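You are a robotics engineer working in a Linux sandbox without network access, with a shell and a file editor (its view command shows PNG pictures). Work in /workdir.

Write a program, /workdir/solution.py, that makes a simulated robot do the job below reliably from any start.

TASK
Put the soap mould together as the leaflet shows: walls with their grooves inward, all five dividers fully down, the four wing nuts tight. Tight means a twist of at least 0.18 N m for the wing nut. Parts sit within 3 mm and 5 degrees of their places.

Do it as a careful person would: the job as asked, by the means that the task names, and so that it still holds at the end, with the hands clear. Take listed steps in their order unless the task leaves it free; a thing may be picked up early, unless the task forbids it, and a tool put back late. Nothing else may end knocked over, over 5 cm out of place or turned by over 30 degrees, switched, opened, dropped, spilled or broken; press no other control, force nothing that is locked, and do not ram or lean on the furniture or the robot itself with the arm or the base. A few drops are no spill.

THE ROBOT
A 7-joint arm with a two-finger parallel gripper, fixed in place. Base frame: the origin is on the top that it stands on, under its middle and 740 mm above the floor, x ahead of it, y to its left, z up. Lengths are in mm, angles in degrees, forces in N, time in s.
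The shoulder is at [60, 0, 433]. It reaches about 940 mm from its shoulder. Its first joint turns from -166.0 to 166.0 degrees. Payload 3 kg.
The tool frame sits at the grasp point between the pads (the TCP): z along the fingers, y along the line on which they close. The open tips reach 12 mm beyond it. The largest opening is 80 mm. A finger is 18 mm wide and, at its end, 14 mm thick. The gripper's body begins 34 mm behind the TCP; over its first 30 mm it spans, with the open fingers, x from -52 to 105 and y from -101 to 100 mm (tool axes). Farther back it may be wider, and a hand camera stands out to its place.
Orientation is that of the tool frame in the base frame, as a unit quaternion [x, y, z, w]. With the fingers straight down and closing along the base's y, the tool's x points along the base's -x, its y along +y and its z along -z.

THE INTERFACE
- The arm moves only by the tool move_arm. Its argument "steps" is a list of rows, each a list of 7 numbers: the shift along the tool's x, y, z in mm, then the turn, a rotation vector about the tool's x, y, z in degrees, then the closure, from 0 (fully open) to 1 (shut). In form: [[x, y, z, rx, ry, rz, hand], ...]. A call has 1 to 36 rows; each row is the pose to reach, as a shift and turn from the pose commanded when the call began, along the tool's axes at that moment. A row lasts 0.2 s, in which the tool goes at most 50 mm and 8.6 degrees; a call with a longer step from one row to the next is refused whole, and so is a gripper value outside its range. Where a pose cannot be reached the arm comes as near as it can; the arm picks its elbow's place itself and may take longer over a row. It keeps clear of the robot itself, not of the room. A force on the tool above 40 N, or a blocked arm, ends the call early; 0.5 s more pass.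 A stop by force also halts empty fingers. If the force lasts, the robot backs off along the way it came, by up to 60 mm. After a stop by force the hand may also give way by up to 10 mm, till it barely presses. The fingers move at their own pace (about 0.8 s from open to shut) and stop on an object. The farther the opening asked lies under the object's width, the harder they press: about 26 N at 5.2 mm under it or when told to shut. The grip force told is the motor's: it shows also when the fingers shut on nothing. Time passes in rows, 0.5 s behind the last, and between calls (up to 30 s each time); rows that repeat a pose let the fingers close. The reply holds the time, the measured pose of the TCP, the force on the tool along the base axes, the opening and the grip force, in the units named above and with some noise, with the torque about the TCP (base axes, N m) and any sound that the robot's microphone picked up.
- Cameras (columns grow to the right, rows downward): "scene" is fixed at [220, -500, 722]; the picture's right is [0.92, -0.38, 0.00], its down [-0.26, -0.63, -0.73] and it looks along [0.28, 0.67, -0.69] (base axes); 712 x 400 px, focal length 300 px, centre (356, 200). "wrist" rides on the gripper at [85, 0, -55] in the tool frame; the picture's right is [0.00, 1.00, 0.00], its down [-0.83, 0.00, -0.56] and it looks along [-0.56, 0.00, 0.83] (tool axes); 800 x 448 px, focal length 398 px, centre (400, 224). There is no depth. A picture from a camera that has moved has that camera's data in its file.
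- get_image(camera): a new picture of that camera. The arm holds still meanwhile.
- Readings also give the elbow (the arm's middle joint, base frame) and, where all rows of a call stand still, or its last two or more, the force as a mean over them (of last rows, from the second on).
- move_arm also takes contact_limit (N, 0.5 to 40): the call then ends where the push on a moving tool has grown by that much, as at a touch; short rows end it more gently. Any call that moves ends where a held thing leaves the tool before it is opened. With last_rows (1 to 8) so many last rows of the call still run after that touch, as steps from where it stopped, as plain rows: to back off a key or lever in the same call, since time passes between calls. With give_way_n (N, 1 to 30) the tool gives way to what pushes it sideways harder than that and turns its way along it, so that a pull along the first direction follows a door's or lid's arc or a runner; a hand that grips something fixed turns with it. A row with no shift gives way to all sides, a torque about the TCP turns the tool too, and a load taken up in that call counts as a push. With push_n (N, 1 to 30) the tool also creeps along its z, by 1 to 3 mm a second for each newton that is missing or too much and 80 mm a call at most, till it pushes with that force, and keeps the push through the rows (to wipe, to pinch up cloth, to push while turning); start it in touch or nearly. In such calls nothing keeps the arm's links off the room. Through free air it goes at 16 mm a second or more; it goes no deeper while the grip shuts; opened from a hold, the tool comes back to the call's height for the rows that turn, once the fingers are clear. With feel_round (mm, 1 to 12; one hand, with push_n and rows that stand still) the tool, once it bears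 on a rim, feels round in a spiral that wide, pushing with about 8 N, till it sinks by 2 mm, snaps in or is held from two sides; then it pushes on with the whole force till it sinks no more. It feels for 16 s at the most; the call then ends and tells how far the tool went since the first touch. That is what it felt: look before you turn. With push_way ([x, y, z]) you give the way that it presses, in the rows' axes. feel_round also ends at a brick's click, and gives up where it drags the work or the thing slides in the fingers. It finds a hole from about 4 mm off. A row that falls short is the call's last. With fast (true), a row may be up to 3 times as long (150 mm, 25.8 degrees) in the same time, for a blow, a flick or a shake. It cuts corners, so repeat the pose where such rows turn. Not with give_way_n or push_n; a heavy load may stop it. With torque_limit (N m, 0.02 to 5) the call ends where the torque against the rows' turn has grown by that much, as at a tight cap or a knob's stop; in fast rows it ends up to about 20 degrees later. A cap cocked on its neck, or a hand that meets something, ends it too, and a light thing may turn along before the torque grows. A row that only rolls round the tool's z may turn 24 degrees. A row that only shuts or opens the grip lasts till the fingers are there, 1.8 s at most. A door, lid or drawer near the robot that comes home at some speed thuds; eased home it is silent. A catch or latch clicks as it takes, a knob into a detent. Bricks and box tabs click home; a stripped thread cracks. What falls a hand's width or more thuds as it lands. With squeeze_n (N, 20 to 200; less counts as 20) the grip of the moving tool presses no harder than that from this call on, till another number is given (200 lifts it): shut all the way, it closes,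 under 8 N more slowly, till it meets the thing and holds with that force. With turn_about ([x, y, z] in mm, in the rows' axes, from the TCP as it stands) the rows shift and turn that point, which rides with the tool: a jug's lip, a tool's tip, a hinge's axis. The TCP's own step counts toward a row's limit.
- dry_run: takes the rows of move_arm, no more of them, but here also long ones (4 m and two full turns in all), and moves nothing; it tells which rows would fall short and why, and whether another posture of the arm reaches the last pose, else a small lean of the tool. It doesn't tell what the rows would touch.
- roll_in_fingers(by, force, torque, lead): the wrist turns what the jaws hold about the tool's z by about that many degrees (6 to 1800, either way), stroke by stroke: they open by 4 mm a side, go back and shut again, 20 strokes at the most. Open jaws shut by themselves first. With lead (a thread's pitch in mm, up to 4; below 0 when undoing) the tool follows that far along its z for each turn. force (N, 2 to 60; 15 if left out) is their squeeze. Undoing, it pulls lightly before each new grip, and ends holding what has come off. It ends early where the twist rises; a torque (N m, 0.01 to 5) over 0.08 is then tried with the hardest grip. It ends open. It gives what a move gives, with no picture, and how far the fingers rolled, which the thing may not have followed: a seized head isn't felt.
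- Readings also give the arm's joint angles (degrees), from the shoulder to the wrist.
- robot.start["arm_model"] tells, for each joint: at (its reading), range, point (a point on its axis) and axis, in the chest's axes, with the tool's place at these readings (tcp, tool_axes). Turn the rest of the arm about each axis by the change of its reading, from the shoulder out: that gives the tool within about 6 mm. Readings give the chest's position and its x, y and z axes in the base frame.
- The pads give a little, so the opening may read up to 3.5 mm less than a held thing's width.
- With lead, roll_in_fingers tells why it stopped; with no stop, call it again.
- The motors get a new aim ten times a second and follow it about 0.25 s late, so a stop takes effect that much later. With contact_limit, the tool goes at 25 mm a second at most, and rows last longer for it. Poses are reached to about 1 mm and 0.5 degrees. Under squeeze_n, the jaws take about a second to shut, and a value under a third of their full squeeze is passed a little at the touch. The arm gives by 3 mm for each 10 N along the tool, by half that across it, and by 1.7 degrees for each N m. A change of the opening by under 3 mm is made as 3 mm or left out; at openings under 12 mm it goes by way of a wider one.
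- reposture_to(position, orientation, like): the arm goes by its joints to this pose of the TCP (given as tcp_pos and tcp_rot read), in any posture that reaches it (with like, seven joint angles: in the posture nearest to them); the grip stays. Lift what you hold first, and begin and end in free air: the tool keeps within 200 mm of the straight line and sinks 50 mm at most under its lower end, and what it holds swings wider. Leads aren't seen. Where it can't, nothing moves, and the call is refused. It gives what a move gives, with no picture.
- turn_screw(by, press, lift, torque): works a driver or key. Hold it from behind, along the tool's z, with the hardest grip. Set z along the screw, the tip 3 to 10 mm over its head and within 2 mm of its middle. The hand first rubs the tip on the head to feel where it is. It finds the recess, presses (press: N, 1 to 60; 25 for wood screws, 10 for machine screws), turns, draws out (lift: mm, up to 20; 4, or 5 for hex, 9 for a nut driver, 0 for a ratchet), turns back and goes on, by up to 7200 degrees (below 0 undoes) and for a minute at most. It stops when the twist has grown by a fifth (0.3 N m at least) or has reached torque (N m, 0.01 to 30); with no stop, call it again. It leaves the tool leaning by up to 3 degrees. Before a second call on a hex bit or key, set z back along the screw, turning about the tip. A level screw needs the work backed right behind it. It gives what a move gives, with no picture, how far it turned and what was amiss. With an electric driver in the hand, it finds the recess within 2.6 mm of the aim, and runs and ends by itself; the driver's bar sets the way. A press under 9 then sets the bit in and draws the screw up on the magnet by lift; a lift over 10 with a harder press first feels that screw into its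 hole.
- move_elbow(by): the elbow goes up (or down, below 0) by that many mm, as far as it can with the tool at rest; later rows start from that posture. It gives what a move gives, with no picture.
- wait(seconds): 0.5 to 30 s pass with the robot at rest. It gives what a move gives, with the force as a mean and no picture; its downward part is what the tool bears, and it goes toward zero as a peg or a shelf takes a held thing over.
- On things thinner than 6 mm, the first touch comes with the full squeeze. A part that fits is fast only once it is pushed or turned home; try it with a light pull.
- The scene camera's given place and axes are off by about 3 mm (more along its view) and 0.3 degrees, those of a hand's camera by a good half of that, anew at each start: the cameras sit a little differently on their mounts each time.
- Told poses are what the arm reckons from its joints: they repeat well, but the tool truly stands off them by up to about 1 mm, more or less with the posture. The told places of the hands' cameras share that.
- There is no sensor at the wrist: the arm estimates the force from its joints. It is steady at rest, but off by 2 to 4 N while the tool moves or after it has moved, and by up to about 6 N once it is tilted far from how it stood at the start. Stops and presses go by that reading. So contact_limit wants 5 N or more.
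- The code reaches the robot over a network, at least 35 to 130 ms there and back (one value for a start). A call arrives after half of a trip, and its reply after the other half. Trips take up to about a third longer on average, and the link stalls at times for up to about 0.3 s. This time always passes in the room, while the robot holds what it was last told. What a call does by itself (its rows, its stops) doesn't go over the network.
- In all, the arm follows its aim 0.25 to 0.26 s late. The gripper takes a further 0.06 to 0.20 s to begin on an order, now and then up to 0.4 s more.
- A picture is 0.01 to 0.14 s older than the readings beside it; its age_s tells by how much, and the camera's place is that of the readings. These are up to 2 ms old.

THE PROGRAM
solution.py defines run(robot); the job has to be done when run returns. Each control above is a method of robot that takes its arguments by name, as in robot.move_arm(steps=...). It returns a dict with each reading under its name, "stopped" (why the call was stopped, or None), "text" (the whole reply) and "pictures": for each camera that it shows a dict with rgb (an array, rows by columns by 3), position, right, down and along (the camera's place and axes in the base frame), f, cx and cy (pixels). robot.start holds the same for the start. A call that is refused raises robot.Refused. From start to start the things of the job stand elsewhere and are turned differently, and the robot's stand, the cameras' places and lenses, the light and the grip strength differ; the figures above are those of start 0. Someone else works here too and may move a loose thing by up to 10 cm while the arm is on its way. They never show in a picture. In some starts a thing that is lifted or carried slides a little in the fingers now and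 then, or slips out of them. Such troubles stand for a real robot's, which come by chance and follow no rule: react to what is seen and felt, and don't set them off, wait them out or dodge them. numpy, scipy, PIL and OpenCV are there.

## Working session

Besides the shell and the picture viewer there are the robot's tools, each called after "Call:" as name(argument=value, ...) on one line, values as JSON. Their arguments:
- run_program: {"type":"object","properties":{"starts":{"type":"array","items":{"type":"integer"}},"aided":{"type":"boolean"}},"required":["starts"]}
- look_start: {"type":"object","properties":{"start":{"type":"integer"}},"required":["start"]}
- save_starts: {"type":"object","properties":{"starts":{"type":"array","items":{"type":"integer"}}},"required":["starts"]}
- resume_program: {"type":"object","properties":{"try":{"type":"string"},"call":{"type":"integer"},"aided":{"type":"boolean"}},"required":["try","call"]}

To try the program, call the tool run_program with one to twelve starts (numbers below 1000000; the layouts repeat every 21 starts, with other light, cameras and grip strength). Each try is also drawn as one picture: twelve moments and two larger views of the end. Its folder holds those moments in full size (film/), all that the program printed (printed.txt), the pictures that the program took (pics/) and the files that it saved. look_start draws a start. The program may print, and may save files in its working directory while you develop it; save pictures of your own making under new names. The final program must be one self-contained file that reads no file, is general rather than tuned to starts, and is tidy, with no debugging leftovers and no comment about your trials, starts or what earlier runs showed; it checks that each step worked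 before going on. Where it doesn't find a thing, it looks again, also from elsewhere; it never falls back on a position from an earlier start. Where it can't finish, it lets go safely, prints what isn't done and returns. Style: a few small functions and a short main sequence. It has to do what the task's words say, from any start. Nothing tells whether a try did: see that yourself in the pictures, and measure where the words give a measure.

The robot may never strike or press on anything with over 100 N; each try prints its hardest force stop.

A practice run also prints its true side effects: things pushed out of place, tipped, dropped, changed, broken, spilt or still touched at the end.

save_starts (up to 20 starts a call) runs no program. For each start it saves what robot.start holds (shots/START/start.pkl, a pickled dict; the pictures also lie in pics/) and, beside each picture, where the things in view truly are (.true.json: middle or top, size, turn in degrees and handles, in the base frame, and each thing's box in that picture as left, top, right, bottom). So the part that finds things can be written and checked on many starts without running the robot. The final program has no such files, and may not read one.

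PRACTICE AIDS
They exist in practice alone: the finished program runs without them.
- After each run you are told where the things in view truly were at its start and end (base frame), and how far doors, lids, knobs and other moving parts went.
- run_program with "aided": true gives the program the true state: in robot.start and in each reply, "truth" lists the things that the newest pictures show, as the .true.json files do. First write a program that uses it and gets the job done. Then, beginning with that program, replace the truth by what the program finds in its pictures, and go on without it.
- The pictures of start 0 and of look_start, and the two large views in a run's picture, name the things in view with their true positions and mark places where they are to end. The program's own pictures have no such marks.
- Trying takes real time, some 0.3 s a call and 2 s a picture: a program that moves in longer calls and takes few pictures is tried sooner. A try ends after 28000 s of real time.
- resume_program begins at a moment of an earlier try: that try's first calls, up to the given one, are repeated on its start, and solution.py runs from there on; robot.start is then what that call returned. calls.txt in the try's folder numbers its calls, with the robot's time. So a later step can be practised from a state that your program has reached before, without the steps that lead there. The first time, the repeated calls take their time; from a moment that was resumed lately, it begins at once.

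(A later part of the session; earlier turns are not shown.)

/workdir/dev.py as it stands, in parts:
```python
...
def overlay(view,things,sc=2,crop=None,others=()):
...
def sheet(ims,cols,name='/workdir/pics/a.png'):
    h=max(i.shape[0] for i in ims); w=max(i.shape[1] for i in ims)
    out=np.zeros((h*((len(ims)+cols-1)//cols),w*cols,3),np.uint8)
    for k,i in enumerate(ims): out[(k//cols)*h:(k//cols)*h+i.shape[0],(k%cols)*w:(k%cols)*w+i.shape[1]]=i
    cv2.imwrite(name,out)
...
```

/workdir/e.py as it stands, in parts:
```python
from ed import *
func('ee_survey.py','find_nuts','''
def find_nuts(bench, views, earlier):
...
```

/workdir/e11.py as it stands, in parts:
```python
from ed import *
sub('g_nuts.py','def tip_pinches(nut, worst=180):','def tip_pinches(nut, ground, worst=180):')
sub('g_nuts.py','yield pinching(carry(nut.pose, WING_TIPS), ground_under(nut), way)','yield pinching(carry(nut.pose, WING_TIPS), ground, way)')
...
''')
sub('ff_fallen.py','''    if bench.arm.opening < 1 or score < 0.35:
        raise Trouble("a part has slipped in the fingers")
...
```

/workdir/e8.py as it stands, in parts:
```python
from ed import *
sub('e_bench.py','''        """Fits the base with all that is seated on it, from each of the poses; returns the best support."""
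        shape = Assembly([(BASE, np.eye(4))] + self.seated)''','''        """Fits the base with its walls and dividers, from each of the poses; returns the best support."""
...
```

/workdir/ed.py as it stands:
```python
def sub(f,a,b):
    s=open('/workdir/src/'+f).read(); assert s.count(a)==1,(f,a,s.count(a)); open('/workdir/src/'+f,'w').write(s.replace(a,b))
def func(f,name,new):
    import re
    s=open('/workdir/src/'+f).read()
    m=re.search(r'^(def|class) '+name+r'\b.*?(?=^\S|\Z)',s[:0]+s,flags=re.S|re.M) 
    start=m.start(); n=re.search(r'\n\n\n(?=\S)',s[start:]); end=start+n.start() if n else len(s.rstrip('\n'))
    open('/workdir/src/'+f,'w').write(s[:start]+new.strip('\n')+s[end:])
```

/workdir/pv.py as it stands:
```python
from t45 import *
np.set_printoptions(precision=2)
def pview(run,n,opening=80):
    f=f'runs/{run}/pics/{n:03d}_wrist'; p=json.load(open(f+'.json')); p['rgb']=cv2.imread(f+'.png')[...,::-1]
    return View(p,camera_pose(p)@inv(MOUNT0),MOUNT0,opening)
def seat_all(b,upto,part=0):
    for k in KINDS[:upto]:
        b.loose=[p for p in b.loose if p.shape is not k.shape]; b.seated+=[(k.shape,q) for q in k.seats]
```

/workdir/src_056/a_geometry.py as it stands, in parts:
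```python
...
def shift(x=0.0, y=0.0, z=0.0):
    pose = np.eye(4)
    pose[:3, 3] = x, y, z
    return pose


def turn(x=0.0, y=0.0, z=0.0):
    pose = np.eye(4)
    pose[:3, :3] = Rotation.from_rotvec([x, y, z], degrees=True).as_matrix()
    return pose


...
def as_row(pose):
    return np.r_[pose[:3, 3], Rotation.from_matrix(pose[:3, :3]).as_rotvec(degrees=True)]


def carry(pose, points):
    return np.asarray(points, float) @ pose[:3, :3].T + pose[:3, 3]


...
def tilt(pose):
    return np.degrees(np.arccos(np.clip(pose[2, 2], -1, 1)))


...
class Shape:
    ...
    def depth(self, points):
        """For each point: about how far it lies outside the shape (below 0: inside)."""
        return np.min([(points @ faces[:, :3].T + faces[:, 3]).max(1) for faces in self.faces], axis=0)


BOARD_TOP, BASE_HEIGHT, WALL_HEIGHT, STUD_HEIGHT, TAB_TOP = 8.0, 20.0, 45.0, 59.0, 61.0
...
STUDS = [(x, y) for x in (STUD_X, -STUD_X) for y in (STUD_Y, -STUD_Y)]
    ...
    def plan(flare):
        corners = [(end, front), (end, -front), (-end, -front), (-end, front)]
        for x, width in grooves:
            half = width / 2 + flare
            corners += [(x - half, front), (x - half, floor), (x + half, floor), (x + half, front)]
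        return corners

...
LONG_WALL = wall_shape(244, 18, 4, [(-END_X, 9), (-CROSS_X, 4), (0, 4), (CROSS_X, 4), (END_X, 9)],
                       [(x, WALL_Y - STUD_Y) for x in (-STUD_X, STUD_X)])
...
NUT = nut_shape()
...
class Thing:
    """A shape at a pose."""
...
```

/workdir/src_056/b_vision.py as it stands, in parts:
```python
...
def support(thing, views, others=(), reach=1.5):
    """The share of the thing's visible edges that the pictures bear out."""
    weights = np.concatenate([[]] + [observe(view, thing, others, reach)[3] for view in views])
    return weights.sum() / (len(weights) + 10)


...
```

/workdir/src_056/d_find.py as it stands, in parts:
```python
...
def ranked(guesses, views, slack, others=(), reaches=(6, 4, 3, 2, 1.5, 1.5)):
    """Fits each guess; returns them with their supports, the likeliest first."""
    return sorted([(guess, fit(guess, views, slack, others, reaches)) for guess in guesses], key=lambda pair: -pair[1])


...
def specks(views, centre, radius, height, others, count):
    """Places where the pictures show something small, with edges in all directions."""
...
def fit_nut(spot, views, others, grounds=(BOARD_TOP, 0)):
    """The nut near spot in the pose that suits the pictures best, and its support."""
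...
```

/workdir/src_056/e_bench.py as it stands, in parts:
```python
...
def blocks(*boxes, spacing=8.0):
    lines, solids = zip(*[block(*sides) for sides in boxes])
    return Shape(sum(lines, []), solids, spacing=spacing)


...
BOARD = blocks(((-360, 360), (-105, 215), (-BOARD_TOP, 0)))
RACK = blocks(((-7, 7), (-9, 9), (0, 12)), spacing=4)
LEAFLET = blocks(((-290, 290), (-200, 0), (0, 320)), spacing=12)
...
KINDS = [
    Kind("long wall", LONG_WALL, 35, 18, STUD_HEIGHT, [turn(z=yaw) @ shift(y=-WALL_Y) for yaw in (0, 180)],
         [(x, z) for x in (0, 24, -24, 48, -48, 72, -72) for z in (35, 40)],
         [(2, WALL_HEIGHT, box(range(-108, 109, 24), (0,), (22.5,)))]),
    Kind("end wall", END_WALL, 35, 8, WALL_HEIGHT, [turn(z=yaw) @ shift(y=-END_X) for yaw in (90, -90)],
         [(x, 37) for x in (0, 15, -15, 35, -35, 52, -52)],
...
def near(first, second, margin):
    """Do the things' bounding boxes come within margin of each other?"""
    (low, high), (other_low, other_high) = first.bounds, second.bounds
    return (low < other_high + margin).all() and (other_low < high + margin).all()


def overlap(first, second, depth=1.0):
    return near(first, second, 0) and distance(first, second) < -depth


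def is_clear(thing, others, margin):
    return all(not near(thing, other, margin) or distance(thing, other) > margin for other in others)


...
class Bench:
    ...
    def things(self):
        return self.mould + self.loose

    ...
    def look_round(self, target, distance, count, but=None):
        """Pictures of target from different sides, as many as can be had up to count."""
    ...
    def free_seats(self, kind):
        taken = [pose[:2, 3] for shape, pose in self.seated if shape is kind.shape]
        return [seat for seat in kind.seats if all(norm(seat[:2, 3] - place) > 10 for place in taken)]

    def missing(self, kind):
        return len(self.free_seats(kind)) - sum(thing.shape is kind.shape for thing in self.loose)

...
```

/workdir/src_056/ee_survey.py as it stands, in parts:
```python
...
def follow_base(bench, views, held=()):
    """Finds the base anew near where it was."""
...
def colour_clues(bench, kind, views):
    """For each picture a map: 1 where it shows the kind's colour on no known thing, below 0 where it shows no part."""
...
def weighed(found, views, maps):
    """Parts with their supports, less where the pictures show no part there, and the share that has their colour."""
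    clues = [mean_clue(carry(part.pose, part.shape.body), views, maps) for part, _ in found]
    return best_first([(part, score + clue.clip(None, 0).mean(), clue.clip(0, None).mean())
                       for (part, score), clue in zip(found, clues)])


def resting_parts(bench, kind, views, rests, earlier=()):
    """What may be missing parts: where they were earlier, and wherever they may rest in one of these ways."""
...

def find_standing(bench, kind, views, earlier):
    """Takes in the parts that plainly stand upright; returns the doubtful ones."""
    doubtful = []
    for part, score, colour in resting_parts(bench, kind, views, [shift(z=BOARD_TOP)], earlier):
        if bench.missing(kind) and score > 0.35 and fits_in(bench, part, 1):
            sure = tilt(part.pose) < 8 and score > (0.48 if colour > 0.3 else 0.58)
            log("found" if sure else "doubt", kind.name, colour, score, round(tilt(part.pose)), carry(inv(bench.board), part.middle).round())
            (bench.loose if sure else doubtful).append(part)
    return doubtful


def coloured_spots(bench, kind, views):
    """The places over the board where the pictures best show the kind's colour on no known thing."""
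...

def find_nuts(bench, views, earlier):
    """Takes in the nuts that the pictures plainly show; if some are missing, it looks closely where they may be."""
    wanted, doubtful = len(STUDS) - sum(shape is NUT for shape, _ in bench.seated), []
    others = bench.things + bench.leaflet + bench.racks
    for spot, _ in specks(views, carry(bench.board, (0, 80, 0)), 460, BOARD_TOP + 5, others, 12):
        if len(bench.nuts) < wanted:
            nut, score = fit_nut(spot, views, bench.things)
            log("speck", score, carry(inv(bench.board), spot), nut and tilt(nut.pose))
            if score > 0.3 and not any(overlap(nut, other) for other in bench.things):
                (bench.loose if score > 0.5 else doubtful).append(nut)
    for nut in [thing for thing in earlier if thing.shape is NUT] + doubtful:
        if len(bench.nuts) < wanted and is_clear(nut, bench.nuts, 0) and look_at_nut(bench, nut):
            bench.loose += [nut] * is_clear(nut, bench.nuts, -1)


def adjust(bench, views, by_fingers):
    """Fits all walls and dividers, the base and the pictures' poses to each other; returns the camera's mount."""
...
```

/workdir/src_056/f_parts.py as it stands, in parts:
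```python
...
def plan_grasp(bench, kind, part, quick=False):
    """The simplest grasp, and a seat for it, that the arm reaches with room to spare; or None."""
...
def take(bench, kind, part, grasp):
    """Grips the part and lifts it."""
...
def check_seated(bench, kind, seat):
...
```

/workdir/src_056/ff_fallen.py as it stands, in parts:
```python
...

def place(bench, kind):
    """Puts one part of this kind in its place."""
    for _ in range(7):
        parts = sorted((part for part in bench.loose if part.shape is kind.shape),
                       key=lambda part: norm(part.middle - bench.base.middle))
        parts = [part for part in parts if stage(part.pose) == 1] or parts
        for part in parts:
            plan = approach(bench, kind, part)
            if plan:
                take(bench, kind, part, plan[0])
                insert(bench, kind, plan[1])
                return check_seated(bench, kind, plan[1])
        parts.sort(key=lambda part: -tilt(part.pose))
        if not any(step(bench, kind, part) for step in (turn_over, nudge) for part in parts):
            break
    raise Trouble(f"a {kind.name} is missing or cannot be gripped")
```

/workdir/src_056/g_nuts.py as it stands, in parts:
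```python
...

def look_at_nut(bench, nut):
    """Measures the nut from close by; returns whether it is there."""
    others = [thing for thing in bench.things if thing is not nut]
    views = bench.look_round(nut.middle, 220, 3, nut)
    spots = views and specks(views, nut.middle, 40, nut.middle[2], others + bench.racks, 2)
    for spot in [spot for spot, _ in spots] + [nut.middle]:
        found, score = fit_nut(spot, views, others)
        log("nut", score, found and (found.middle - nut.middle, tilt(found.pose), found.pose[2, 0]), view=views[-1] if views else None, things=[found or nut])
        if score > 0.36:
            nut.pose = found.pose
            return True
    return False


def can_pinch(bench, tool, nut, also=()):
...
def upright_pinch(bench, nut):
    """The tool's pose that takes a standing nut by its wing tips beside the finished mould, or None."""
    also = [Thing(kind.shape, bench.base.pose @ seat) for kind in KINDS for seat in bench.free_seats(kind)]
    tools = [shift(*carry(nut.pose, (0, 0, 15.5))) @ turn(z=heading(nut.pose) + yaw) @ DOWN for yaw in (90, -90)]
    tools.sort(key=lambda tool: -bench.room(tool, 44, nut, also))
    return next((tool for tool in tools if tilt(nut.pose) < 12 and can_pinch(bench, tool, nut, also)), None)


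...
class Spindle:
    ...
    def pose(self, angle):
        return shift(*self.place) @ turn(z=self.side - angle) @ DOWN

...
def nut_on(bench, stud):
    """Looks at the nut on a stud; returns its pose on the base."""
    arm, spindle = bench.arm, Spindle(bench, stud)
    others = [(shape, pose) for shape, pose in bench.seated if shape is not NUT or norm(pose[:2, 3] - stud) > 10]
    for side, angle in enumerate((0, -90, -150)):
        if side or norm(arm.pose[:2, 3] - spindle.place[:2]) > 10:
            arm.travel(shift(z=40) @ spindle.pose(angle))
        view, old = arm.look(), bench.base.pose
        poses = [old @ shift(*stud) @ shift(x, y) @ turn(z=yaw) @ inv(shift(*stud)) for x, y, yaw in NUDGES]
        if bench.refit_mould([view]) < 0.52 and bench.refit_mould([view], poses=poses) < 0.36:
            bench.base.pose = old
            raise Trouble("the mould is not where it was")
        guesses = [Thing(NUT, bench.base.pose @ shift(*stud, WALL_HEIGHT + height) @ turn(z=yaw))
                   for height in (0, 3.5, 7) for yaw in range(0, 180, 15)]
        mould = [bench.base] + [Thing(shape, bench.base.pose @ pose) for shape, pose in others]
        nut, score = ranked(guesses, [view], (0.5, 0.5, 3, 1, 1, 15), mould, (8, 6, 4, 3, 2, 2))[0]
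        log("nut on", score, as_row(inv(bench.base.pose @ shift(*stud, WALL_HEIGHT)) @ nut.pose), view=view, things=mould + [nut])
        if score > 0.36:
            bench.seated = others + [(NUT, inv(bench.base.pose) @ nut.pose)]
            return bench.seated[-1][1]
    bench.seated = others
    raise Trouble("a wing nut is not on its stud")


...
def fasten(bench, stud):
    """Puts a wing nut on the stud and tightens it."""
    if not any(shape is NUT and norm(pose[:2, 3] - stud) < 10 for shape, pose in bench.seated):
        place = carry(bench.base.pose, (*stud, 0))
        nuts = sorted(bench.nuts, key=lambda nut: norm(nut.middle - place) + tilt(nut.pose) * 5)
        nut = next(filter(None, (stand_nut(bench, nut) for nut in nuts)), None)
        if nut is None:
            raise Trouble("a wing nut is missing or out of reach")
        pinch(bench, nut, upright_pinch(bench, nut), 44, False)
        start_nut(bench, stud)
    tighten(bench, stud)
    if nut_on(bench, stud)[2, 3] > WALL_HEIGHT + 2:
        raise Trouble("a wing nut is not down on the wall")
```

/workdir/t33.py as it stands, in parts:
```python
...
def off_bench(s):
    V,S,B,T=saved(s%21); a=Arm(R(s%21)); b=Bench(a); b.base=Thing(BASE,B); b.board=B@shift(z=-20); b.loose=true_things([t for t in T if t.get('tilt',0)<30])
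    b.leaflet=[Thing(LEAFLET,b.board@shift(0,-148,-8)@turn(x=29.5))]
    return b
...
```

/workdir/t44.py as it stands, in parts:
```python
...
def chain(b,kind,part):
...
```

View /workdir/pics/a.png

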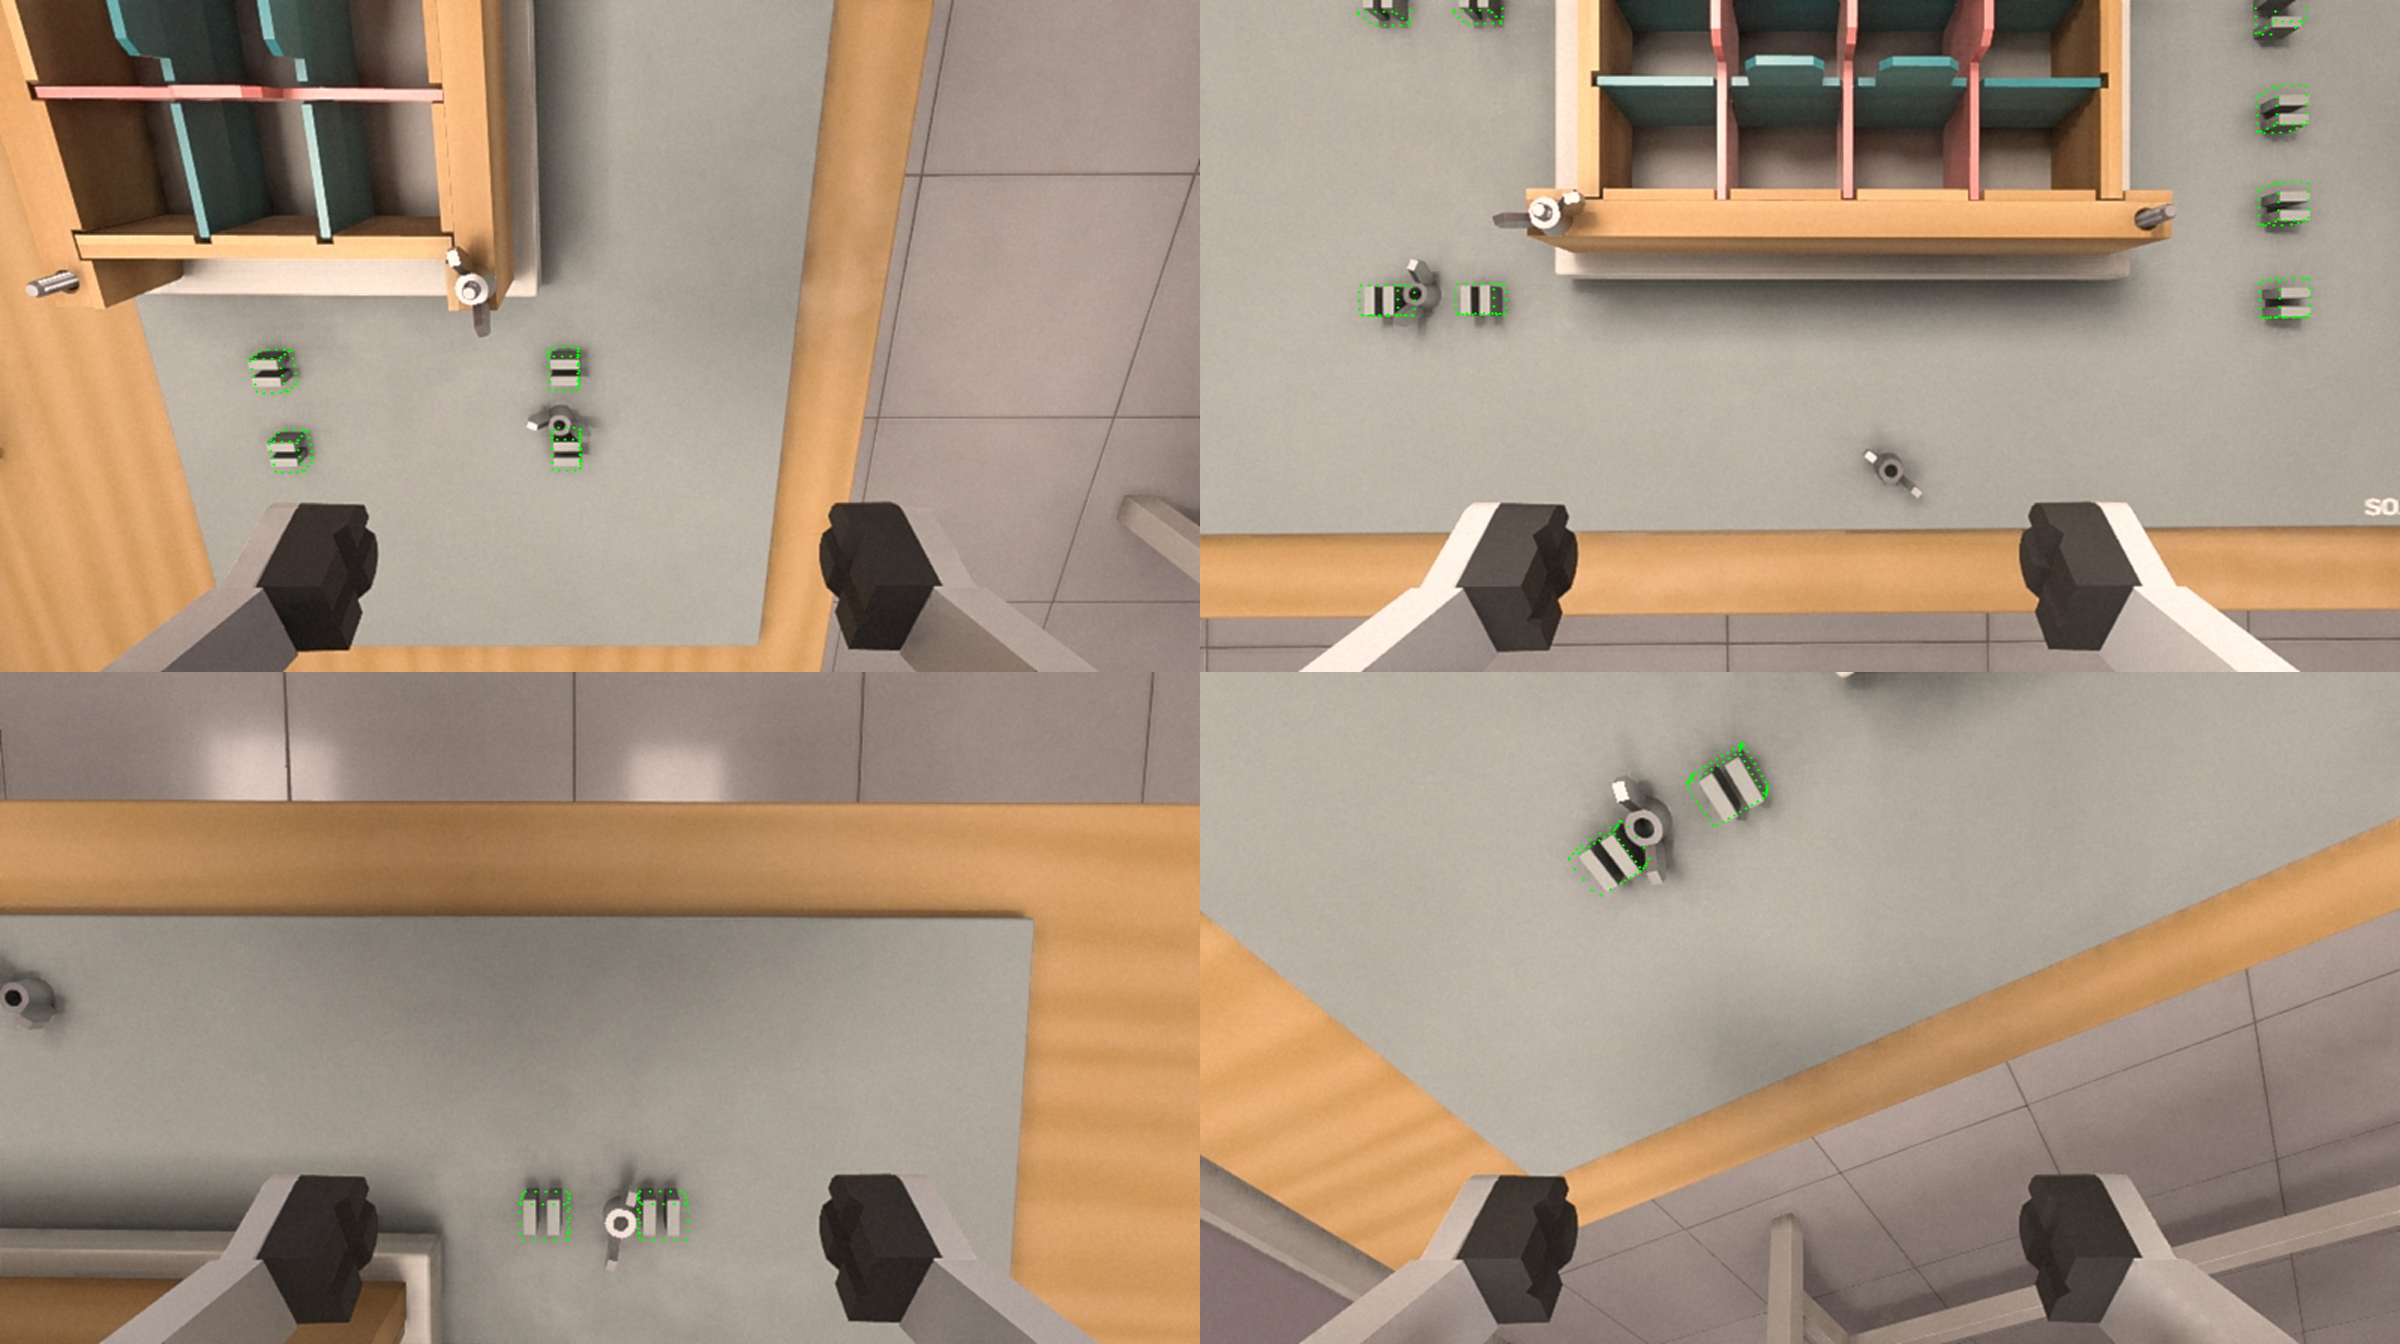

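```bash
cd /workdir; sed -n 95,260p src/a_geometry.py; cat scen_drop.py
```

```text
class Shape:
    """Edges that a picture may show, convex solids that hide them, and upright round pieces.

    Its marks are the shape with only those edges that tell how it sits between the fingers.
    """

    def __init__(self, lines, solids, rounds=(), spacing=3.0, marks=None):
        self.points, self.tangents, _ = dotted(lines, spacing)
        self.dots = dotted(lines, 0.5)
        self.faces = [np.unique(ConvexHull(solid).equations.round(5), axis=0) for solid in solids]
        self.solids, self.corners = solids, np.vstack(solids)
        self.middle = (self.corners.min(0) + self.corners.max(0)) / 2
        self.rounds, self.spacing = rounds, spacing
        scatter = self.middle + np.ptp(self.corners, axis=0) * (np.arange(80)[:, None] * (0.819, 0.671, 0.55) % 1 - 0.5)
        self.body = scatter[self.depth(scatter) < 0]
        self.probes = np.vstack([self.points, self.corners, self.body])
        self.marks = Shape(marks, solids, spacing=0.5) if marks else self

    def outline(self, eye):
        """Points and tangents on the edges, with the flanks of the round pieces as seen from eye."""
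        kept = self.dots[2] > np.maximum(norm(self.dots[0] - eye, axis=1) * self.spacing / 400, 0.1)
        points, tangents = [self.dots[0][kept]], [self.dots[1][kept]]
        for x, y, (z0, r0), (z1, r1) in self.rounds:
            away = eye[:2] - (x, y)
            reach = (r0 + (r1 - r0) * (eye[2] - z0) / (z1 - z0)) / max(norm(away), 1e-6)
            if abs(reach) >= 1:
                continue
            for side in (-1, 1):
                angle = np.arctan2(away[1], away[0]) + side * np.arccos(reach)
                a, b = (np.array([x + r * np.cos(angle), y + r * np.sin(angle), z]) for z, r in ((z0, r0), (z1, r1)))
                share = np.arange(0.5, (z1 - z0) / self.spacing) * self.spacing / (z1 - z0)
                points.append(a + share[:, None] * (b - a))
                tangents.append(np.tile(unit(b - a), (len(share), 1)))
        return np.vstack(points), np.vstack(tangents)

    def hides(self, points, eye, skin=0.15):
        """For each point: does the line from it to eye pass through the shape?"""
        hidden = np.zeros(len(points), bool)
        for faces in self.faces:
            depth = points @ faces[:, :3].T + faces[:, 3] + skin
            rate = (eye - points) @ faces[:, :3].T
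            cut = -depth / np.where(abs(rate) < 1e-9, 1e-9, rate)
            enter = np.where(rate < -1e-9, cut, 0).max(1).clip(0)
            leave = np.where(rate >= -1e-9, cut, 1).min(1).clip(None, 1)
            hidden |= enter < leave
        return hidden

    def depth(self, points):
        """For each point: about how far it lies outside the shape (below 0: inside)."""
        return np.min([(points @ faces[:, :3].T + faces[:, 3]).max(1) for faces in self.faces], axis=0)


BOARD_TOP, BASE_HEIGHT, WALL_HEIGHT, STUD_HEIGHT, TAB_TOP = 8.0, 20.0, 45.0, 59.0, 61.0
STUD_X, STUD_Y, WALL_Y, END_X, LONG_Y, CROSS_X = 112.0, 74.0, 72.0, 98.5, 21.5, 48.0
STUDS = [(x, y) for x in (STUD_X, -STUD_X) for y in (STUD_Y, -STUD_Y)]


def base_shape():
    """The origin is the middle of the plate's top; its rounded rim shows a little lower."""
    rim = [(-131, -91), (131, -91), (131, 91), (-131, 91)]
    lines = [layer(rim, 2, -1.4)] + [ring(x, y, STUD_HEIGHT, 2.2, 8) for x, y in STUDS]
    solids = [box((-131, 131), (-91, 91), (-BASE_HEIGHT, -1.4))]
    solids += [np.vstack([ring(x, y, z, 2.9, 8) for z in (0, STUD_HEIGHT - 1)]) for x, y in STUDS]
    return Shape(lines, solids, [(x, y, (0, 3.0), (STUD_HEIGHT - 1, 3.0)) for x, y in STUDS])


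def wall_shape(length, thickness, depth, grooves, holes=(), lead=0):
    """The origin is under the middle; the grooves, as (x, width), open toward +y."""
    front, floor, end = thickness / 2, thickness / 2 - depth, length / 2

    def plan(flare):
        corners = [(end, front), (end, -front), (-end, -front), (-end, front)]
        for x, width in grooves:
            half = width / 2 + flare
            corners += [(x - half, front), (x - half, floor), (x + half, floor), (x + half, front)]
        return corners

    lines = prism(layer(plan(0), 2, 0), layer(plan(0), 2, WALL_HEIGHT))
    lines[1] = layer(plan(1), 2, WALL_HEIGHT)
    for upright in lines[2:6]:
        upright[0, 2] = lead
    corners = lines[0][:4]
    tapered, raised = corners - corners * (lead / length, 0, 0), corners + (0, 0, lead)
    lines[0] = np.vstack([tapered[0], raised[:2], tapered[1:3], raised[2:], tapered[3], lines[0][4:-1], tapered[0]])
    lines += [ring(x, y, z, 4.0, 8) for x, y in holes for z in (0, WALL_HEIGHT)]
    lands = [-end] + [x + side * width / 2 for x, width in grooves for side in (-1, 1)] + [end]
    solids = [box((-end, end), (-front, floor), (0, WALL_HEIGHT))]
    solids += [box(lands[k:k + 2], (floor - 1, front), (0, WALL_HEIGHT)) for k in range(0, len(lands), 2)]
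    return Shape(lines, solids)


def divider_shape(length, tabs, top_slots=(), bottom_slots=()):
    """The origin is under the middle."""
    end, top = length / 2, 44.0
    slot = [(-3.5, 0), (-2, 3), (-2, 22), (2, 22), (2, 3), (3.5, 0)]
    lower = [[(x + dx, dz) for dx, dz in slot] for x in bottom_slots]
    upper = [[(x - dx, top - dz) for dx, dz in slot] for x in top_slots]
    upper += [[(x + 14, top), (x + 14, TAB_TOP - 4), (x + 10, TAB_TOP), (x - 10, TAB_TOP),
               (x - 14, TAB_TOP - 4), (x - 14, top)] for x in tabs]
    outline = [(-end, top), (-end, 3), (1.5 - end, 0), *sum(lower, []), (end - 1.5, 0), (end, 3), (end, top)]
    outline += sum(sorted(upper, reverse=True), [])
    lands = [-end] + [x + side * 2 for x in top_slots for side in (-1, 1)] + [end]
    solids = [box((-end, end), (-1.5, 1.5), (0, top / 2))]
    solids += [box(lands[k:k + 2], (-1.5, 1.5), (top / 2 - 1, top)) for k in range(0, len(lands), 2)]
    solids += [box((x - 14, x + 14), (-1.5, 1.5), (top - 1, TAB_TOP)) for x in tabs]
    lines = prism(layer(outline, 1, -1.5), layer(outline, 1, 1.5))
    return Shape(lines, solids, marks=lines[2:])


def nut_shape():
    """The origin is under the boss; the wings spread along x."""
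    wing = [(6.6, 1.4), (11.1, 3.0), (16.0, 10.9), (15.5, 16.1), (10.9, 17.0), (5.3, 9.4)]
    lines = [ring(0, 0, 0, 6.9, 24), ring(0, 0, 9.1, 5.5, 20), ring(0, 0, 0, 3.8, 14), ring(0, 0, 9.1, 3.1, 12)]
    solids = [np.vstack([ring(0, 0, 0, 6.9, 16), ring(0, 0, 9.1, 5.5, 16)])]
    for side in (-1, 1):
        faces = [layer([(side * x, z) for x, z in wing], 1, y) for y in (-1.5, 1.5)]
        lines += prism(*faces)
        solids.append(np.vstack(faces))
    return Shape(lines, solids, [(0, 0, (0, 6.9), (9.1, 5.5))], spacing=1.5)


def finger_shape(side):
    """In the tool's axes, from the face of the pad."""
    def slab(x, ys, zs):
        return box((-x, x), side * np.array(ys), zs)
    lines = [np.array([(8.55, side * y, z) for y, z in ((1, 9.65), (9.4, 9.65), (9.4, -5.3), (2, -5.3))]),
             np.array([(-7.95, side * y, -5.85) for y in (2, 7)])]
    stem = np.vstack([slab(8, (8, 14), (-4,)), slab(10.5, (8, 26), (-34,))])
    return Shape(lines, [slab(7.9, (0, 14), (-5.3, 9.65)) + (0.3, 0, 0), stem], spacing=1.0)


BASE = base_shape()
LONG_WALL = wall_shape(244, 18, 4, [(-END_X, 9), (-CROSS_X, 4), (0, 4), (CROSS_X, 4), (END_X, 9)],
                       [(x, WALL_Y - STUD_Y) for x in (-STUD_X, STUD_X)])
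END_WALL = wall_shape(132, 8, 3, [(-LONG_Y, 4), (LONG_Y, 4)], lead=3)
LONG_DIVIDER = divider_shape(194, (-24, 24), top_slots=(-CROSS_X, 0, CROSS_X))
CROSS_DIVIDER = divider_shape(132, (0,), bottom_slots=(-LONG_Y, LONG_Y))
NUT = nut_shape()
FINGERS = {side: finger_shape(side) for side in (-1, 1)}


class Thing:
    """A shape at a pose."""

    def __init__(self, shape, pose):
        self.shape, self.pose, self.bounded, self.extent = shape, pose, None, None

    @property
    def middle(self):
        return carry(self.pose, self.shape.middle)

    @property
    def bounds(self):
        """The lowest and the highest corner of its bounding box."""
        if self.bounded is not self.pose:
            corners = carry(self.pose, self.shape.corners)
            self.bounded, self.extent = self.pose, np.array([corners.min(0), corners.max(0)])
        return self.extent

    def may_hide(self, points, eye):
        """Does its bounding box meet that of the lines from the points to eye, up to its own height?"""
        low, high = self.bounds + [[-2], [2]]
        share = ((high[2] - points[:, 2:]) / np.maximum(eye[2] - points[:, 2:], 1e-6)).clip(0, 1)
        ends = np.vstack([points, points + share * (eye - points)])
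        return (ends.min(0) < high).all() and (ends.max(0) > low).all()
import sys; sys.path.insert(0,'/workdir')
from dev import *
DROP={'long wall':0.6,'end wall':1,'long divider':1,'cross divider':1}
def run(robot):
    rng=np.random.default_rng(int(robot.start['pictures']['wrist']['rgb'].sum())%100000)
    todo={k for k,p in DROP.items() if rng.random()<p}
    take0=M.take
    def take(bench,kind,part,grasp):
        take0(bench,kind,part,grasp)
        if kind.name in todo:
            todo.remove(kind.name); a=bench.arm
            roll,dx,dy=rng.choice([-1,1])*rng.uniform(5,22),rng.uniform(-10,10),rng.uniform(-15,15)
            if kind.shape is LONG_WALL: roll=abs(roll)*np.sign(part.pose[:2,1]@(part.middle[:2]-SHOULDER))
            p=a.pose@inv(bench.held.grip)
            a.line(p@shift(dx,dy,20)@turn(x=roll)@shift(z=-25)@bench.held.grip); a.jaws(40); a.follow([a.aim]*3)
            log('INJECTED',kind.name,roll,dx,dy); bench.held=None
            raise Trouble('injected')
    M.take=take
    bench=Bench(Arm(robot))
    cap_surveys(10)
    try:
        for kind in KINDS:
            while bench.free_seats(kind):
                if not persist(bench,place,kind):
                    print('FAILED',kind.name,bench.trouble); return
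        look_over(bench)
    except Enough: print('ENOUGH'); return
    print('OK')
```

```bash
cd /workdir; cat > e12.py <<'EOF'
from ed import *
sub('e_bench.py','''RACK = blocks(''','''WALL_CORE = blocks(((-105, 105), (-9, 5), (0, WALL_HEIGHT)))  # a long wall without the ends that take the studs
RACK = blocks(''')
sub('e_bench.py','''    def missing(self, kind):''','''    def has_nut(self, stud):
        return any(shape is NUT and norm(pose[:2, 3] - stud) < 10 for shape, pose in self.seated)

    @property
    def missing_nuts(self):
        return sum(not self.has_nut(stud) for stud in STUDS) - len(self.nuts)

    def missing(self, kind):''')
func('ee_survey.py','fits_in','''
def near_board(bench, point):
    return (abs(carry(inv(bench.board), point) - (0, 55, 0)) < (450, 220, 150)).all()


def fits_in(bench, part, depth):
    """Is the part near the board, not yet known, and inside nothing else by more than depth?"""
    core = Thing(WALL_CORE, part.pose) if part.shape is LONG_WALL else part
    return near_board(bench, part.middle) and not overlap(core, bench.base, depth) and not any(
        norm(part.middle - other.middle) < 5 or overlap(part, other, depth) for other in bench.things[1:])
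''')
func('ee_survey.py','find_standing','''
def find_standing(bench, kind, views, earlier):
    """Takes in the parts that plainly stand upright, on the board or in a seat; returns the doubtful ones."""
    doubtful = []
    dropped = [Thing(kind.shape, bench.base.pose @ seat @ turn(z=yaw)) for seat in bench.free_seats(kind) for yaw in (0, 180)]
    for part, score, colour in resting_parts(bench, kind, views, [shift(z=BOARD_TOP)], earlier + dropped):
        if bench.missing(kind) and score > 0.35 and fits_in(bench, part, 2 if near(part, bench.base, 0) else 1):
            sure = tilt(part.pose) < 8 and score > (0.48 if colour > 0.3 else 0.58)
            log("found" if sure else "doubt", kind.name, colour, score, round(tilt(part.pose)), carry(inv(bench.board), part.middle).round())
            (bench.loose if sure else doubtful).append(part)
    return doubtful
''')
func('ee_survey.py','find_nuts','''
def nut_spots(bench, views, centre, radius, others, count):
    """Places where the pictures may show a nut: first those in the open, then those close beside a rack."""
    for spot, _ in specks(views, centre, radius, centre[2], others + bench.racks, count):
        if near_board(bench, spot):
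            yield spot
    racks = [rack for rack in bench.racks if norm(rack.middle - centre) < radius]
    for spot, _ in specks(views, centre, radius, centre[2], others, count + len(racks)) if racks else ():
        if 1 < min(rack.shape.depth(carry(inv(rack.pose), spot[None]))[0] for rack in racks) < 20:
            yield spot


def nut_on_stud(bench, stud, views, mould):
    """A nut on the stud in the pose that suits the pictures best, and its support."""
    guesses = [Thing(NUT, bench.base.pose @ shift(*stud, WALL_HEIGHT + height) @ turn(z=yaw))
               for height in (0, 3.5, 7, 10.5) for yaw in range(0, 180, 15)]
    return ranked(guesses, views, (0.5, 0.5, 3, 1, 1, 15), mould, (8, 6, 4, 3, 2, 2))[0]


def find_nuts(bench, views, earlier):
    """Takes in the nuts that the pictures plainly show; if some are missing, it looks closely where they may be."""
    doubtful = []
    for spot in nut_spots(bench, views, carry(bench.board, (0, 80, 5)), 460, bench.things + bench.leaflet, 12):
        nut, score = fit_nut(spot, views, bench.things + bench.racks) if bench.missing_nuts else (None, 0)
        log("speck", score, carry(inv(bench.board), spot), nut and tilt(nut.pose))
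        if score > 0.3 and not any(overlap(nut, other) for other in bench.things):
            (bench.loose if score > 0.5 else doubtful).append(nut)
        if not bench.missing_nuts:
            return
    for stud in STUDS:
        if bench.missing_nuts and not bench.has_nut(stud) and not bench.free_seats(KINDS[-1]):
            nut, score = nut_on_stud(bench, stud, views[-5:], bench.mould)
            log("on stud", stud, score, as_row(inv(bench.base.pose @ shift(*stud, WALL_HEIGHT)) @ nut.pose))
            bench.seated += [(NUT, inv(bench.base.pose) @ nut.pose)] * bool(score > 0.45)
    for nut in [thing for thing in earlier if thing.shape is NUT] + doubtful:
        if bench.missing_nuts and is_clear(nut, bench.nuts, 0) and look_at_nut(bench, nut):
            bench.loose += [nut] * is_clear(nut, bench.nuts, -1)
''')
func('g_nuts.py','look_at_nut','''
def look_at_nut(bench, nut):
    """Measures the nut from close by; returns whether it is there."""
    others = [thing for thing in bench.things if thing is not nut]
    views, middle, least = bench.look_round(nut.middle, 220, 3, nut), nut.middle, 0.36
    for spot in itertools.chain(nut_spots(bench, views, middle, 40, others, 2), [middle]) if views else ():
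        found, score = fit_nut(spot, views, others + bench.racks)
        log("nut", score, found and (found.middle - middle, tilt(found.pose), found.pose[2, 0]), view=views[-1], things=[found or nut])
        if score > least:
            nut.pose, least = found.pose, score
        if least > 0.5:
            break
    return least > 0.36
''')
sub('g_nuts.py','''        guesses = [Thing(NUT, bench.base.pose @ shift(*stud, WALL_HEIGHT + height) @ turn(z=yaw))
                   for height in (0, 3.5, 7) for yaw in range(0, 180, 15)]
''','')
sub('g_nuts.py','''ranked(guesses, [view], (0.5, 0.5, 3, 1, 1, 15), mould, (8, 6, 4, 3, 2, 2))[0]''','''nut_on_stud(bench, stud, [view], mould)''')
sub('g_nuts.py','''    if not any(shape is NUT and norm(pose[:2, 3] - stud) < 10 for shape, pose in bench.seated):''','''    if not bench.has_nut(stud):''')
sub('ff_fallen.py','''            if plan:
                take(bench, kind, part, plan[0])
''','''            seat = seat_under(bench, kind, part)
            if plan and seat is not None:
                bench.loose.remove(part)
                return check_seated(bench, kind, seat)
            if plan:
                take(bench, kind, part, plan[0])
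''')
sub('ff_fallen.py','''def place(bench, kind):''','''def seat_under(bench, kind, part):
    """The free seat in which a loose part already sits, having dropped there; or None."""
    corners = kind.shape.corners
    for seat, yaw in itertools.product(bench.free_seats(kind), (0,) if kind.is_wall else (0, 180)):
        if abs(carry(inv(bench.base.pose @ seat @ turn(z=yaw)) @ part.pose, corners) - corners).max() < 2:
            return seat
    return None


def place(bench, kind):''')
EOF
python e12.py; python build.py
for d in runs/054_*; do grep -h '^\[[0-9]*\] nut [0-9]' $d/log.txt | awk '{print $3}'; done | sort -n | awk '{a[NR]=$1} END{print NR; for(i=1;i<=20;i++) printf "%s ", a[int(NR*i/20)]; print ""}'
for d in runs/054_*; do grep -h '^\[[0-9]*\] nut on' $d/log.txt | awk '{print $4}'; done | sort -n | awk '{a[NR]=$1} END{print NR; for(i=1;i<=20;i++) printf "%s ", a[int(NR*i/20)]; print ""}'; grep -h 'nut on' runs/054_start86/log.txt | head -8
```

```text
2076 lines; over 125: [1070]
213
0.22 0.45 0.48 0.52 0.55 0.55 0.56 0.57 0.58 0.58 0.59 0.60 0.61 0.62 0.62 0.63 0.65 0.66 0.67 0.72 
97
0.45 0.51 0.54 0.54 0.56 0.57 0.59 0.61 0.62 0.63 0.65 0.66 0.67 0.67 0.68 0.69 0.70 0.71 0.72 0.74 
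[126] nut on 0.69 [-1.09 -0.37  6.21  0.05 -0.84 77.04]
[127] nut on 0.54 [-0.61  0.01  0.57  0.62 -0.3  22.69]
[132] nut on 0.68 [-0.6  -0.15  5.55 -0.24 -0.2  52.26]
[133] nut on 0.56 [-0.4  -0.27 -0.28 -0.06 -0.09 -6.76]
[142] nut on 0.71 [-0.98 -0.51  5.19 -0.46 -0.34 61.71]
[143] nut on 0.52 [-0.91 -0.54 -0.43 -0.16 -0.19  0.44]
[150] nut on 0.66 [-0.79  0.14  5.92 -0.04 -0.55 74.37]
[151] nut on 0.55 [-0.6  -0.24  0.25 -0.06 -0.22 15.48]
```

```bash
cd /workdir; cat > e13.py <<'EOF'
from ed import *
sub('ee_survey.py','''        nut, score = fit_nut(spot, views, bench.things + bench.racks) if bench.missing_nuts else (None, 0)
''','''        if not bench.missing_nuts:
            break
        nut, score = fit_nut(spot, views, bench.things + bench.racks)
''')
sub('ee_survey.py','''        if not bench.missing_nuts:
            return
''','')
sub('ee_survey.py','''    dropped = [Thing(kind.shape, bench.base.pose @ seat @ turn(z=yaw)) for seat in bench.free_seats(kind) for yaw in (0, 180)]
''','''    dropped = [Thing(kind.shape, bench.base.pose @ seat @ turn(z=yaw))
               for seat in bench.free_seats(kind) for yaw in (0, 180)]
''')
EOF
python e13.py; python build.py
cat > t73.py <<'EOF'
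from pv import *
M.log=lambda *a,**k:print(*[round(x,2) if isinstance(x,float) else x for x in a])
run='056_start105'
b=off_bench(105); racks(b); seat_all(b,4); b.loose=[]
V=[pview(run,n) for n in (671,673,675,677,679,682,684,686,689)]
follow_base(b,V); adjust(b,V,False); m=adjust(b,V,True)
C=[pview(run,n) for n in (692,695,698)]
for v in C: v.mount=m
b.look_round=lambda *a,**k:C
t0=time.time(); find_nuts(b,V,[]); print(time.time()-t0,[carry(inv(b.board),n.middle) for n in b.nuts],[p[:3,3] for s,p in b.seated if s is NUT])
nut=[n for n in b.nuts if carry(inv(b.board),n.middle)[0]>150][0]
print(look_at_nut(b,nut),upright_pinch(b,nut) is not None)
nut.pose=shift(-4,-10,0)@nut.pose@turn(x=100); print(look_at_nut(b,nut),upright_pinch(b,nut) is not None)
print('---109')
run='056_start109'
b=off_bench(109); racks(b); early=[p for p in b.loose if p.shape is not LONG_WALL]; b.loose=[]; b.seated=[(LONG_WALL,KINDS[0].seats[0])]
V=[pview(run,n) for n in (350,352,354,357,359,363,365,367,370)]
follow_base(b,V); adjust(b,V,False)
for kind in KINDS[::-1]: find_standing(b,kind,V,early)
adjust(b,V,True)
w=[p for p in b.loose if p.shape is LONG_WALL][0]; print(as_row(inv(b.base.pose@KINDS[0].seats[1])@w.pose),seat_under(b,KINDS[0],w) is not None, plan_grasp(b,KINDS[0],w) is not None)
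EOF
time python t73.py
```

```text
2077 lines; over 125: []
follow 0.38 [ 500.95 -101.52   28.51    0.23   -0.01   -0.54]
speck 0.62 [-21. 186.   5.] 0.77
speck 0.33 [201.  88.   5.] 101.42
speck 0.42 [-378.  -22.    5.] 90.54
speck 0.36 [-313.  206.    5.] 135.67
speck 0.34 [-284.  206.    5.] 143.78
speck 0.29 [-254.  206.    5.] 140.93
speck 0.39 [-427.  -32.    5.] 86.43
speck 0.25 [-386.  246.    5.] 78.34
speck 0.61 [205.  98.   5.] 0.34
speck 0.26 [172. 110.   5.] 96.85
on stud (112.0, 74.0) 0.65 [ 0.11 -1.25  0.74  0.    0.1  16.22]
on stud (112.0, -74.0) 0.23 [  0.22  -1.08   4.75   2.66  -2.32 104.25]
on stud (-112.0, 74.0) 0.22 [ -0.6    0.04  -4.37   0.36   0.32 126.05]
on stud (-112.0, -74.0) 0.2 [ 0.13  0.02  6.67  0.02  0.12 20.17]
nut 0.0 None
nut 0.0 None
nut 0.0 None
nut 0.0 None
37.61924934387207 [array([-21.  , 184.9 ,   9.67]), array([202.36,  98.08,   9.23])] [array([112.11,  72.75,  45.74])]
nut 0.47 (array([-0.66,  0.64, -0.77]), np.float64(0.9159789896047444), np.float64(0.0033280214099009374))
nut 0.14 (array([-36.49,  17.01,   1.85]), np.float64(136.33293708199434), np.float64(0.3335063578045475))
nut 0.47 (array([-0.67,  0.69, -0.72]), np.float64(0.8822659033170297), np.float64(-0.0007147880930447177))
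nut 0.19 (array([-30.95,   5.81,  -3.91]), np.float64(97.80284350142412), np.float64(0.43278639807975655))
nut 0.47 (array([-0.67,  0.66, -0.76]), np.float64(0.8813232443598177), np.float64(0.0014984844507085445))
True True
nut 0.59 (array([12.13,  7.27,  9.14]), np.float64(0.4087824618863213), np.float64(0.007110729516182541))
True True
---109
follow 0.37 [500.88 280.81  30.99  -0.06  -0.07  45.42]
found cross divider 0.79 0.49 0 [-254.   61.   33.]
doubt cross divider 0.82 0.47 0 [-254.   16.   32.]
doubt cross divider 0.79 0.47 0 [-254.   16.   33.]
doubt cross divider 0.69 0.45 0 [-255.  106.   33.]
doubt cross divider 0.78 0.43 2 [-254.  106.   33.]
found long divider 0.56 0.61 0 [174.  30.  31.]
found long divider 0.74 0.55 0 [219.  30.  31.]
found end wall 0.74 0.66 0 [-253.  -80.   26.]
found end wall 0.83 0.62 1 [-253.  -33.   27.]
doubt long wall 0.88 0.35 0 [ 1. 72. 44.]Traceback (most recent call last):
  File "/workdir/t73.py", line 21, in <module>
    w=[p for p in b.loose if p.shape is LONG_WALL][0]; print(as_row(inv(b.base.pose@KINDS[0].seats[1])@w.pose),seat_under(b,KINDS[0],w) is not None, plan_grasp(b,KINDS[0],w) is not None)
      ~~~~~~~~~~~~~~~~~~~~~~~~~~~~~~~~~~~~~~~~~~~~^^^
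IndexError: list index out of range

real	1m45.783s
user	1m55.158s
sys	0m0.728s
```

```bash
cd /workdir; cat > t74.py <<'EOF'
from pv import *
M.log=lambda *a,**k:print(*[round(x,2) if isinstance(x,float) else x for x in a])
run='056_start109'
b=off_bench(109); racks(b); early=[p for p in b.loose if p.shape is not LONG_WALL]; b.loose=list(early); b.seated=[(LONG_WALL,KINDS[0].seats[0])]
V=[pview(run,n) for n in (350,352,354,357,359,363,365,367,370)]
follow_base(b,V); adjust(b,V,False); m=adjust(b,V,True); print(as_row(inv(MOUNT0)@m))
V=[pview(run,n) for n in (350,352,354,357,359,363,365,367,370)]
for v in V: v.mount=m
b.loose=[]; follow_base(b,V); adjust(b,V,False)
for kind in KINDS[::-1]: find_standing(b,kind,V,early)
adjust(b,V,True)
for w in [p for p in b.loose if p.shape is LONG_WALL]: print(as_row(inv(b.base.pose@KINDS[0].seats[1])@w.pose),seat_under(b,KINDS[0],w) is not None, plan_grasp(b,KINDS[0],w) is not None)
b.loose=[p for p in b.loose if p.shape is not LONG_WALL]
for kind in KINDS:
  for part,s,c in weighed(ranked([Thing(kind.shape,b.base.pose@seat@turn(z=y)) for seat in b.free_seats(kind) for y in (0,180)],V,(2,2,1,1,1,1),b.things,(3,2,1.5)),V,colour_clues(b,kind,V)): print(kind.name,round(s,2),round(c,2),as_row(inv(b.base.pose)@part.pose))
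w=Thing(LONG_WALL,b.base.pose@KINDS[0].seats[1])
sheet([overlay(v,[w]+b.mould,1) for v in (V[4],V[5],V[6],V[7])],2)
EOF
time python t74.py
```

```text
follow 0.37 [500.88 280.81  30.99  -0.06  -0.07  45.42]
[ 0.03 -2.65  1.85  0.1   0.01 -0.13]
follow 0.49 [499.6  279.32  28.15  -0.1   -0.02  45.32]
doubt cross divider 0.78 0.42 0 [-256.   61.   30.]
doubt cross divider 0.77 0.41 0 [-256.   61.   30.]
doubt cross divider 0.6 0.39 0 [-256.   16.   30.]
doubt cross divider 0.77 0.36 1 [-256.  106.   30.]
doubt cross divider 0.63 0.38 1 [-256.   16.   30.]
found long divider 0.73 0.57 0 [218.  30.  30.]
found long divider 0.57 0.6 0 [173.  30.  30.]
found end wall 0.76 0.68 0 [-254.  -78.   24.]
found end wall 0.83 0.67 2 [-255.  -31.   24.]
doubt long wall 0.87 0.36 1 [ 0. 73. 43.]
long wall 0.39 0.87 [  0.39  70.97   0.64  -0.12   0.66 179.8 ]
long wall 0.29 0.87 [ 0.35 71.1   0.55 -0.42 -0.12 -0.24]
end wall -0.66 0.03 [-97.95  -1.21   0.67  -0.39  -0.14 -89.69]
end wall -0.67 0.03 [ 99.86  -0.79  -0.93   0.91  -1.28 -89.8 ]
end wall -0.68 0.01 [-97.99  -1.25   0.49  -0.23   0.32  90.26]
end wall -0.69 0.0 [99.83 -0.7  -0.61 -1.33 -0.98 90.19]
long divider -0.82 0.0 [  -0.08  -22.07   -0.23    0.15   -0.56 -179.94]
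long divider -0.83 0.0 [ -0.09 -22.18  -0.25  -0.44  -0.07   0.09]
long divider -0.93 0.0 [ 0.17 21.55 -0.03  0.13  0.02  0.06]
long divider -0.93 0.0 [   0.18   21.52   -0.02    0.      0.15 -179.91]
cross divider -0.62 0.0 [-47.57  -0.62  -0.58   0.62  -0.14 -89.59]
cross divider -0.64 0.0 [-47.59  -0.92  -0.48  -0.37  -0.35  90.45]
cross divider -0.68 0.0 [ 47.94  -0.4    0.67   0.07  -0.1  -90.06]
cross divider -0.71 0.0 [  0.92  -0.24  -0.01   0.52  -0.13 -90.01]
cross divider -0.72 0.0 [47.88 -0.45  0.94 -0.14 -0.08 89.92]
cross divider -0.73 0.0 [ 0.9  -0.35  0.05 -0.42 -0.61 90.  ]
real	0m43.233s
user	0m50.559s
sys	0m0.246s
```

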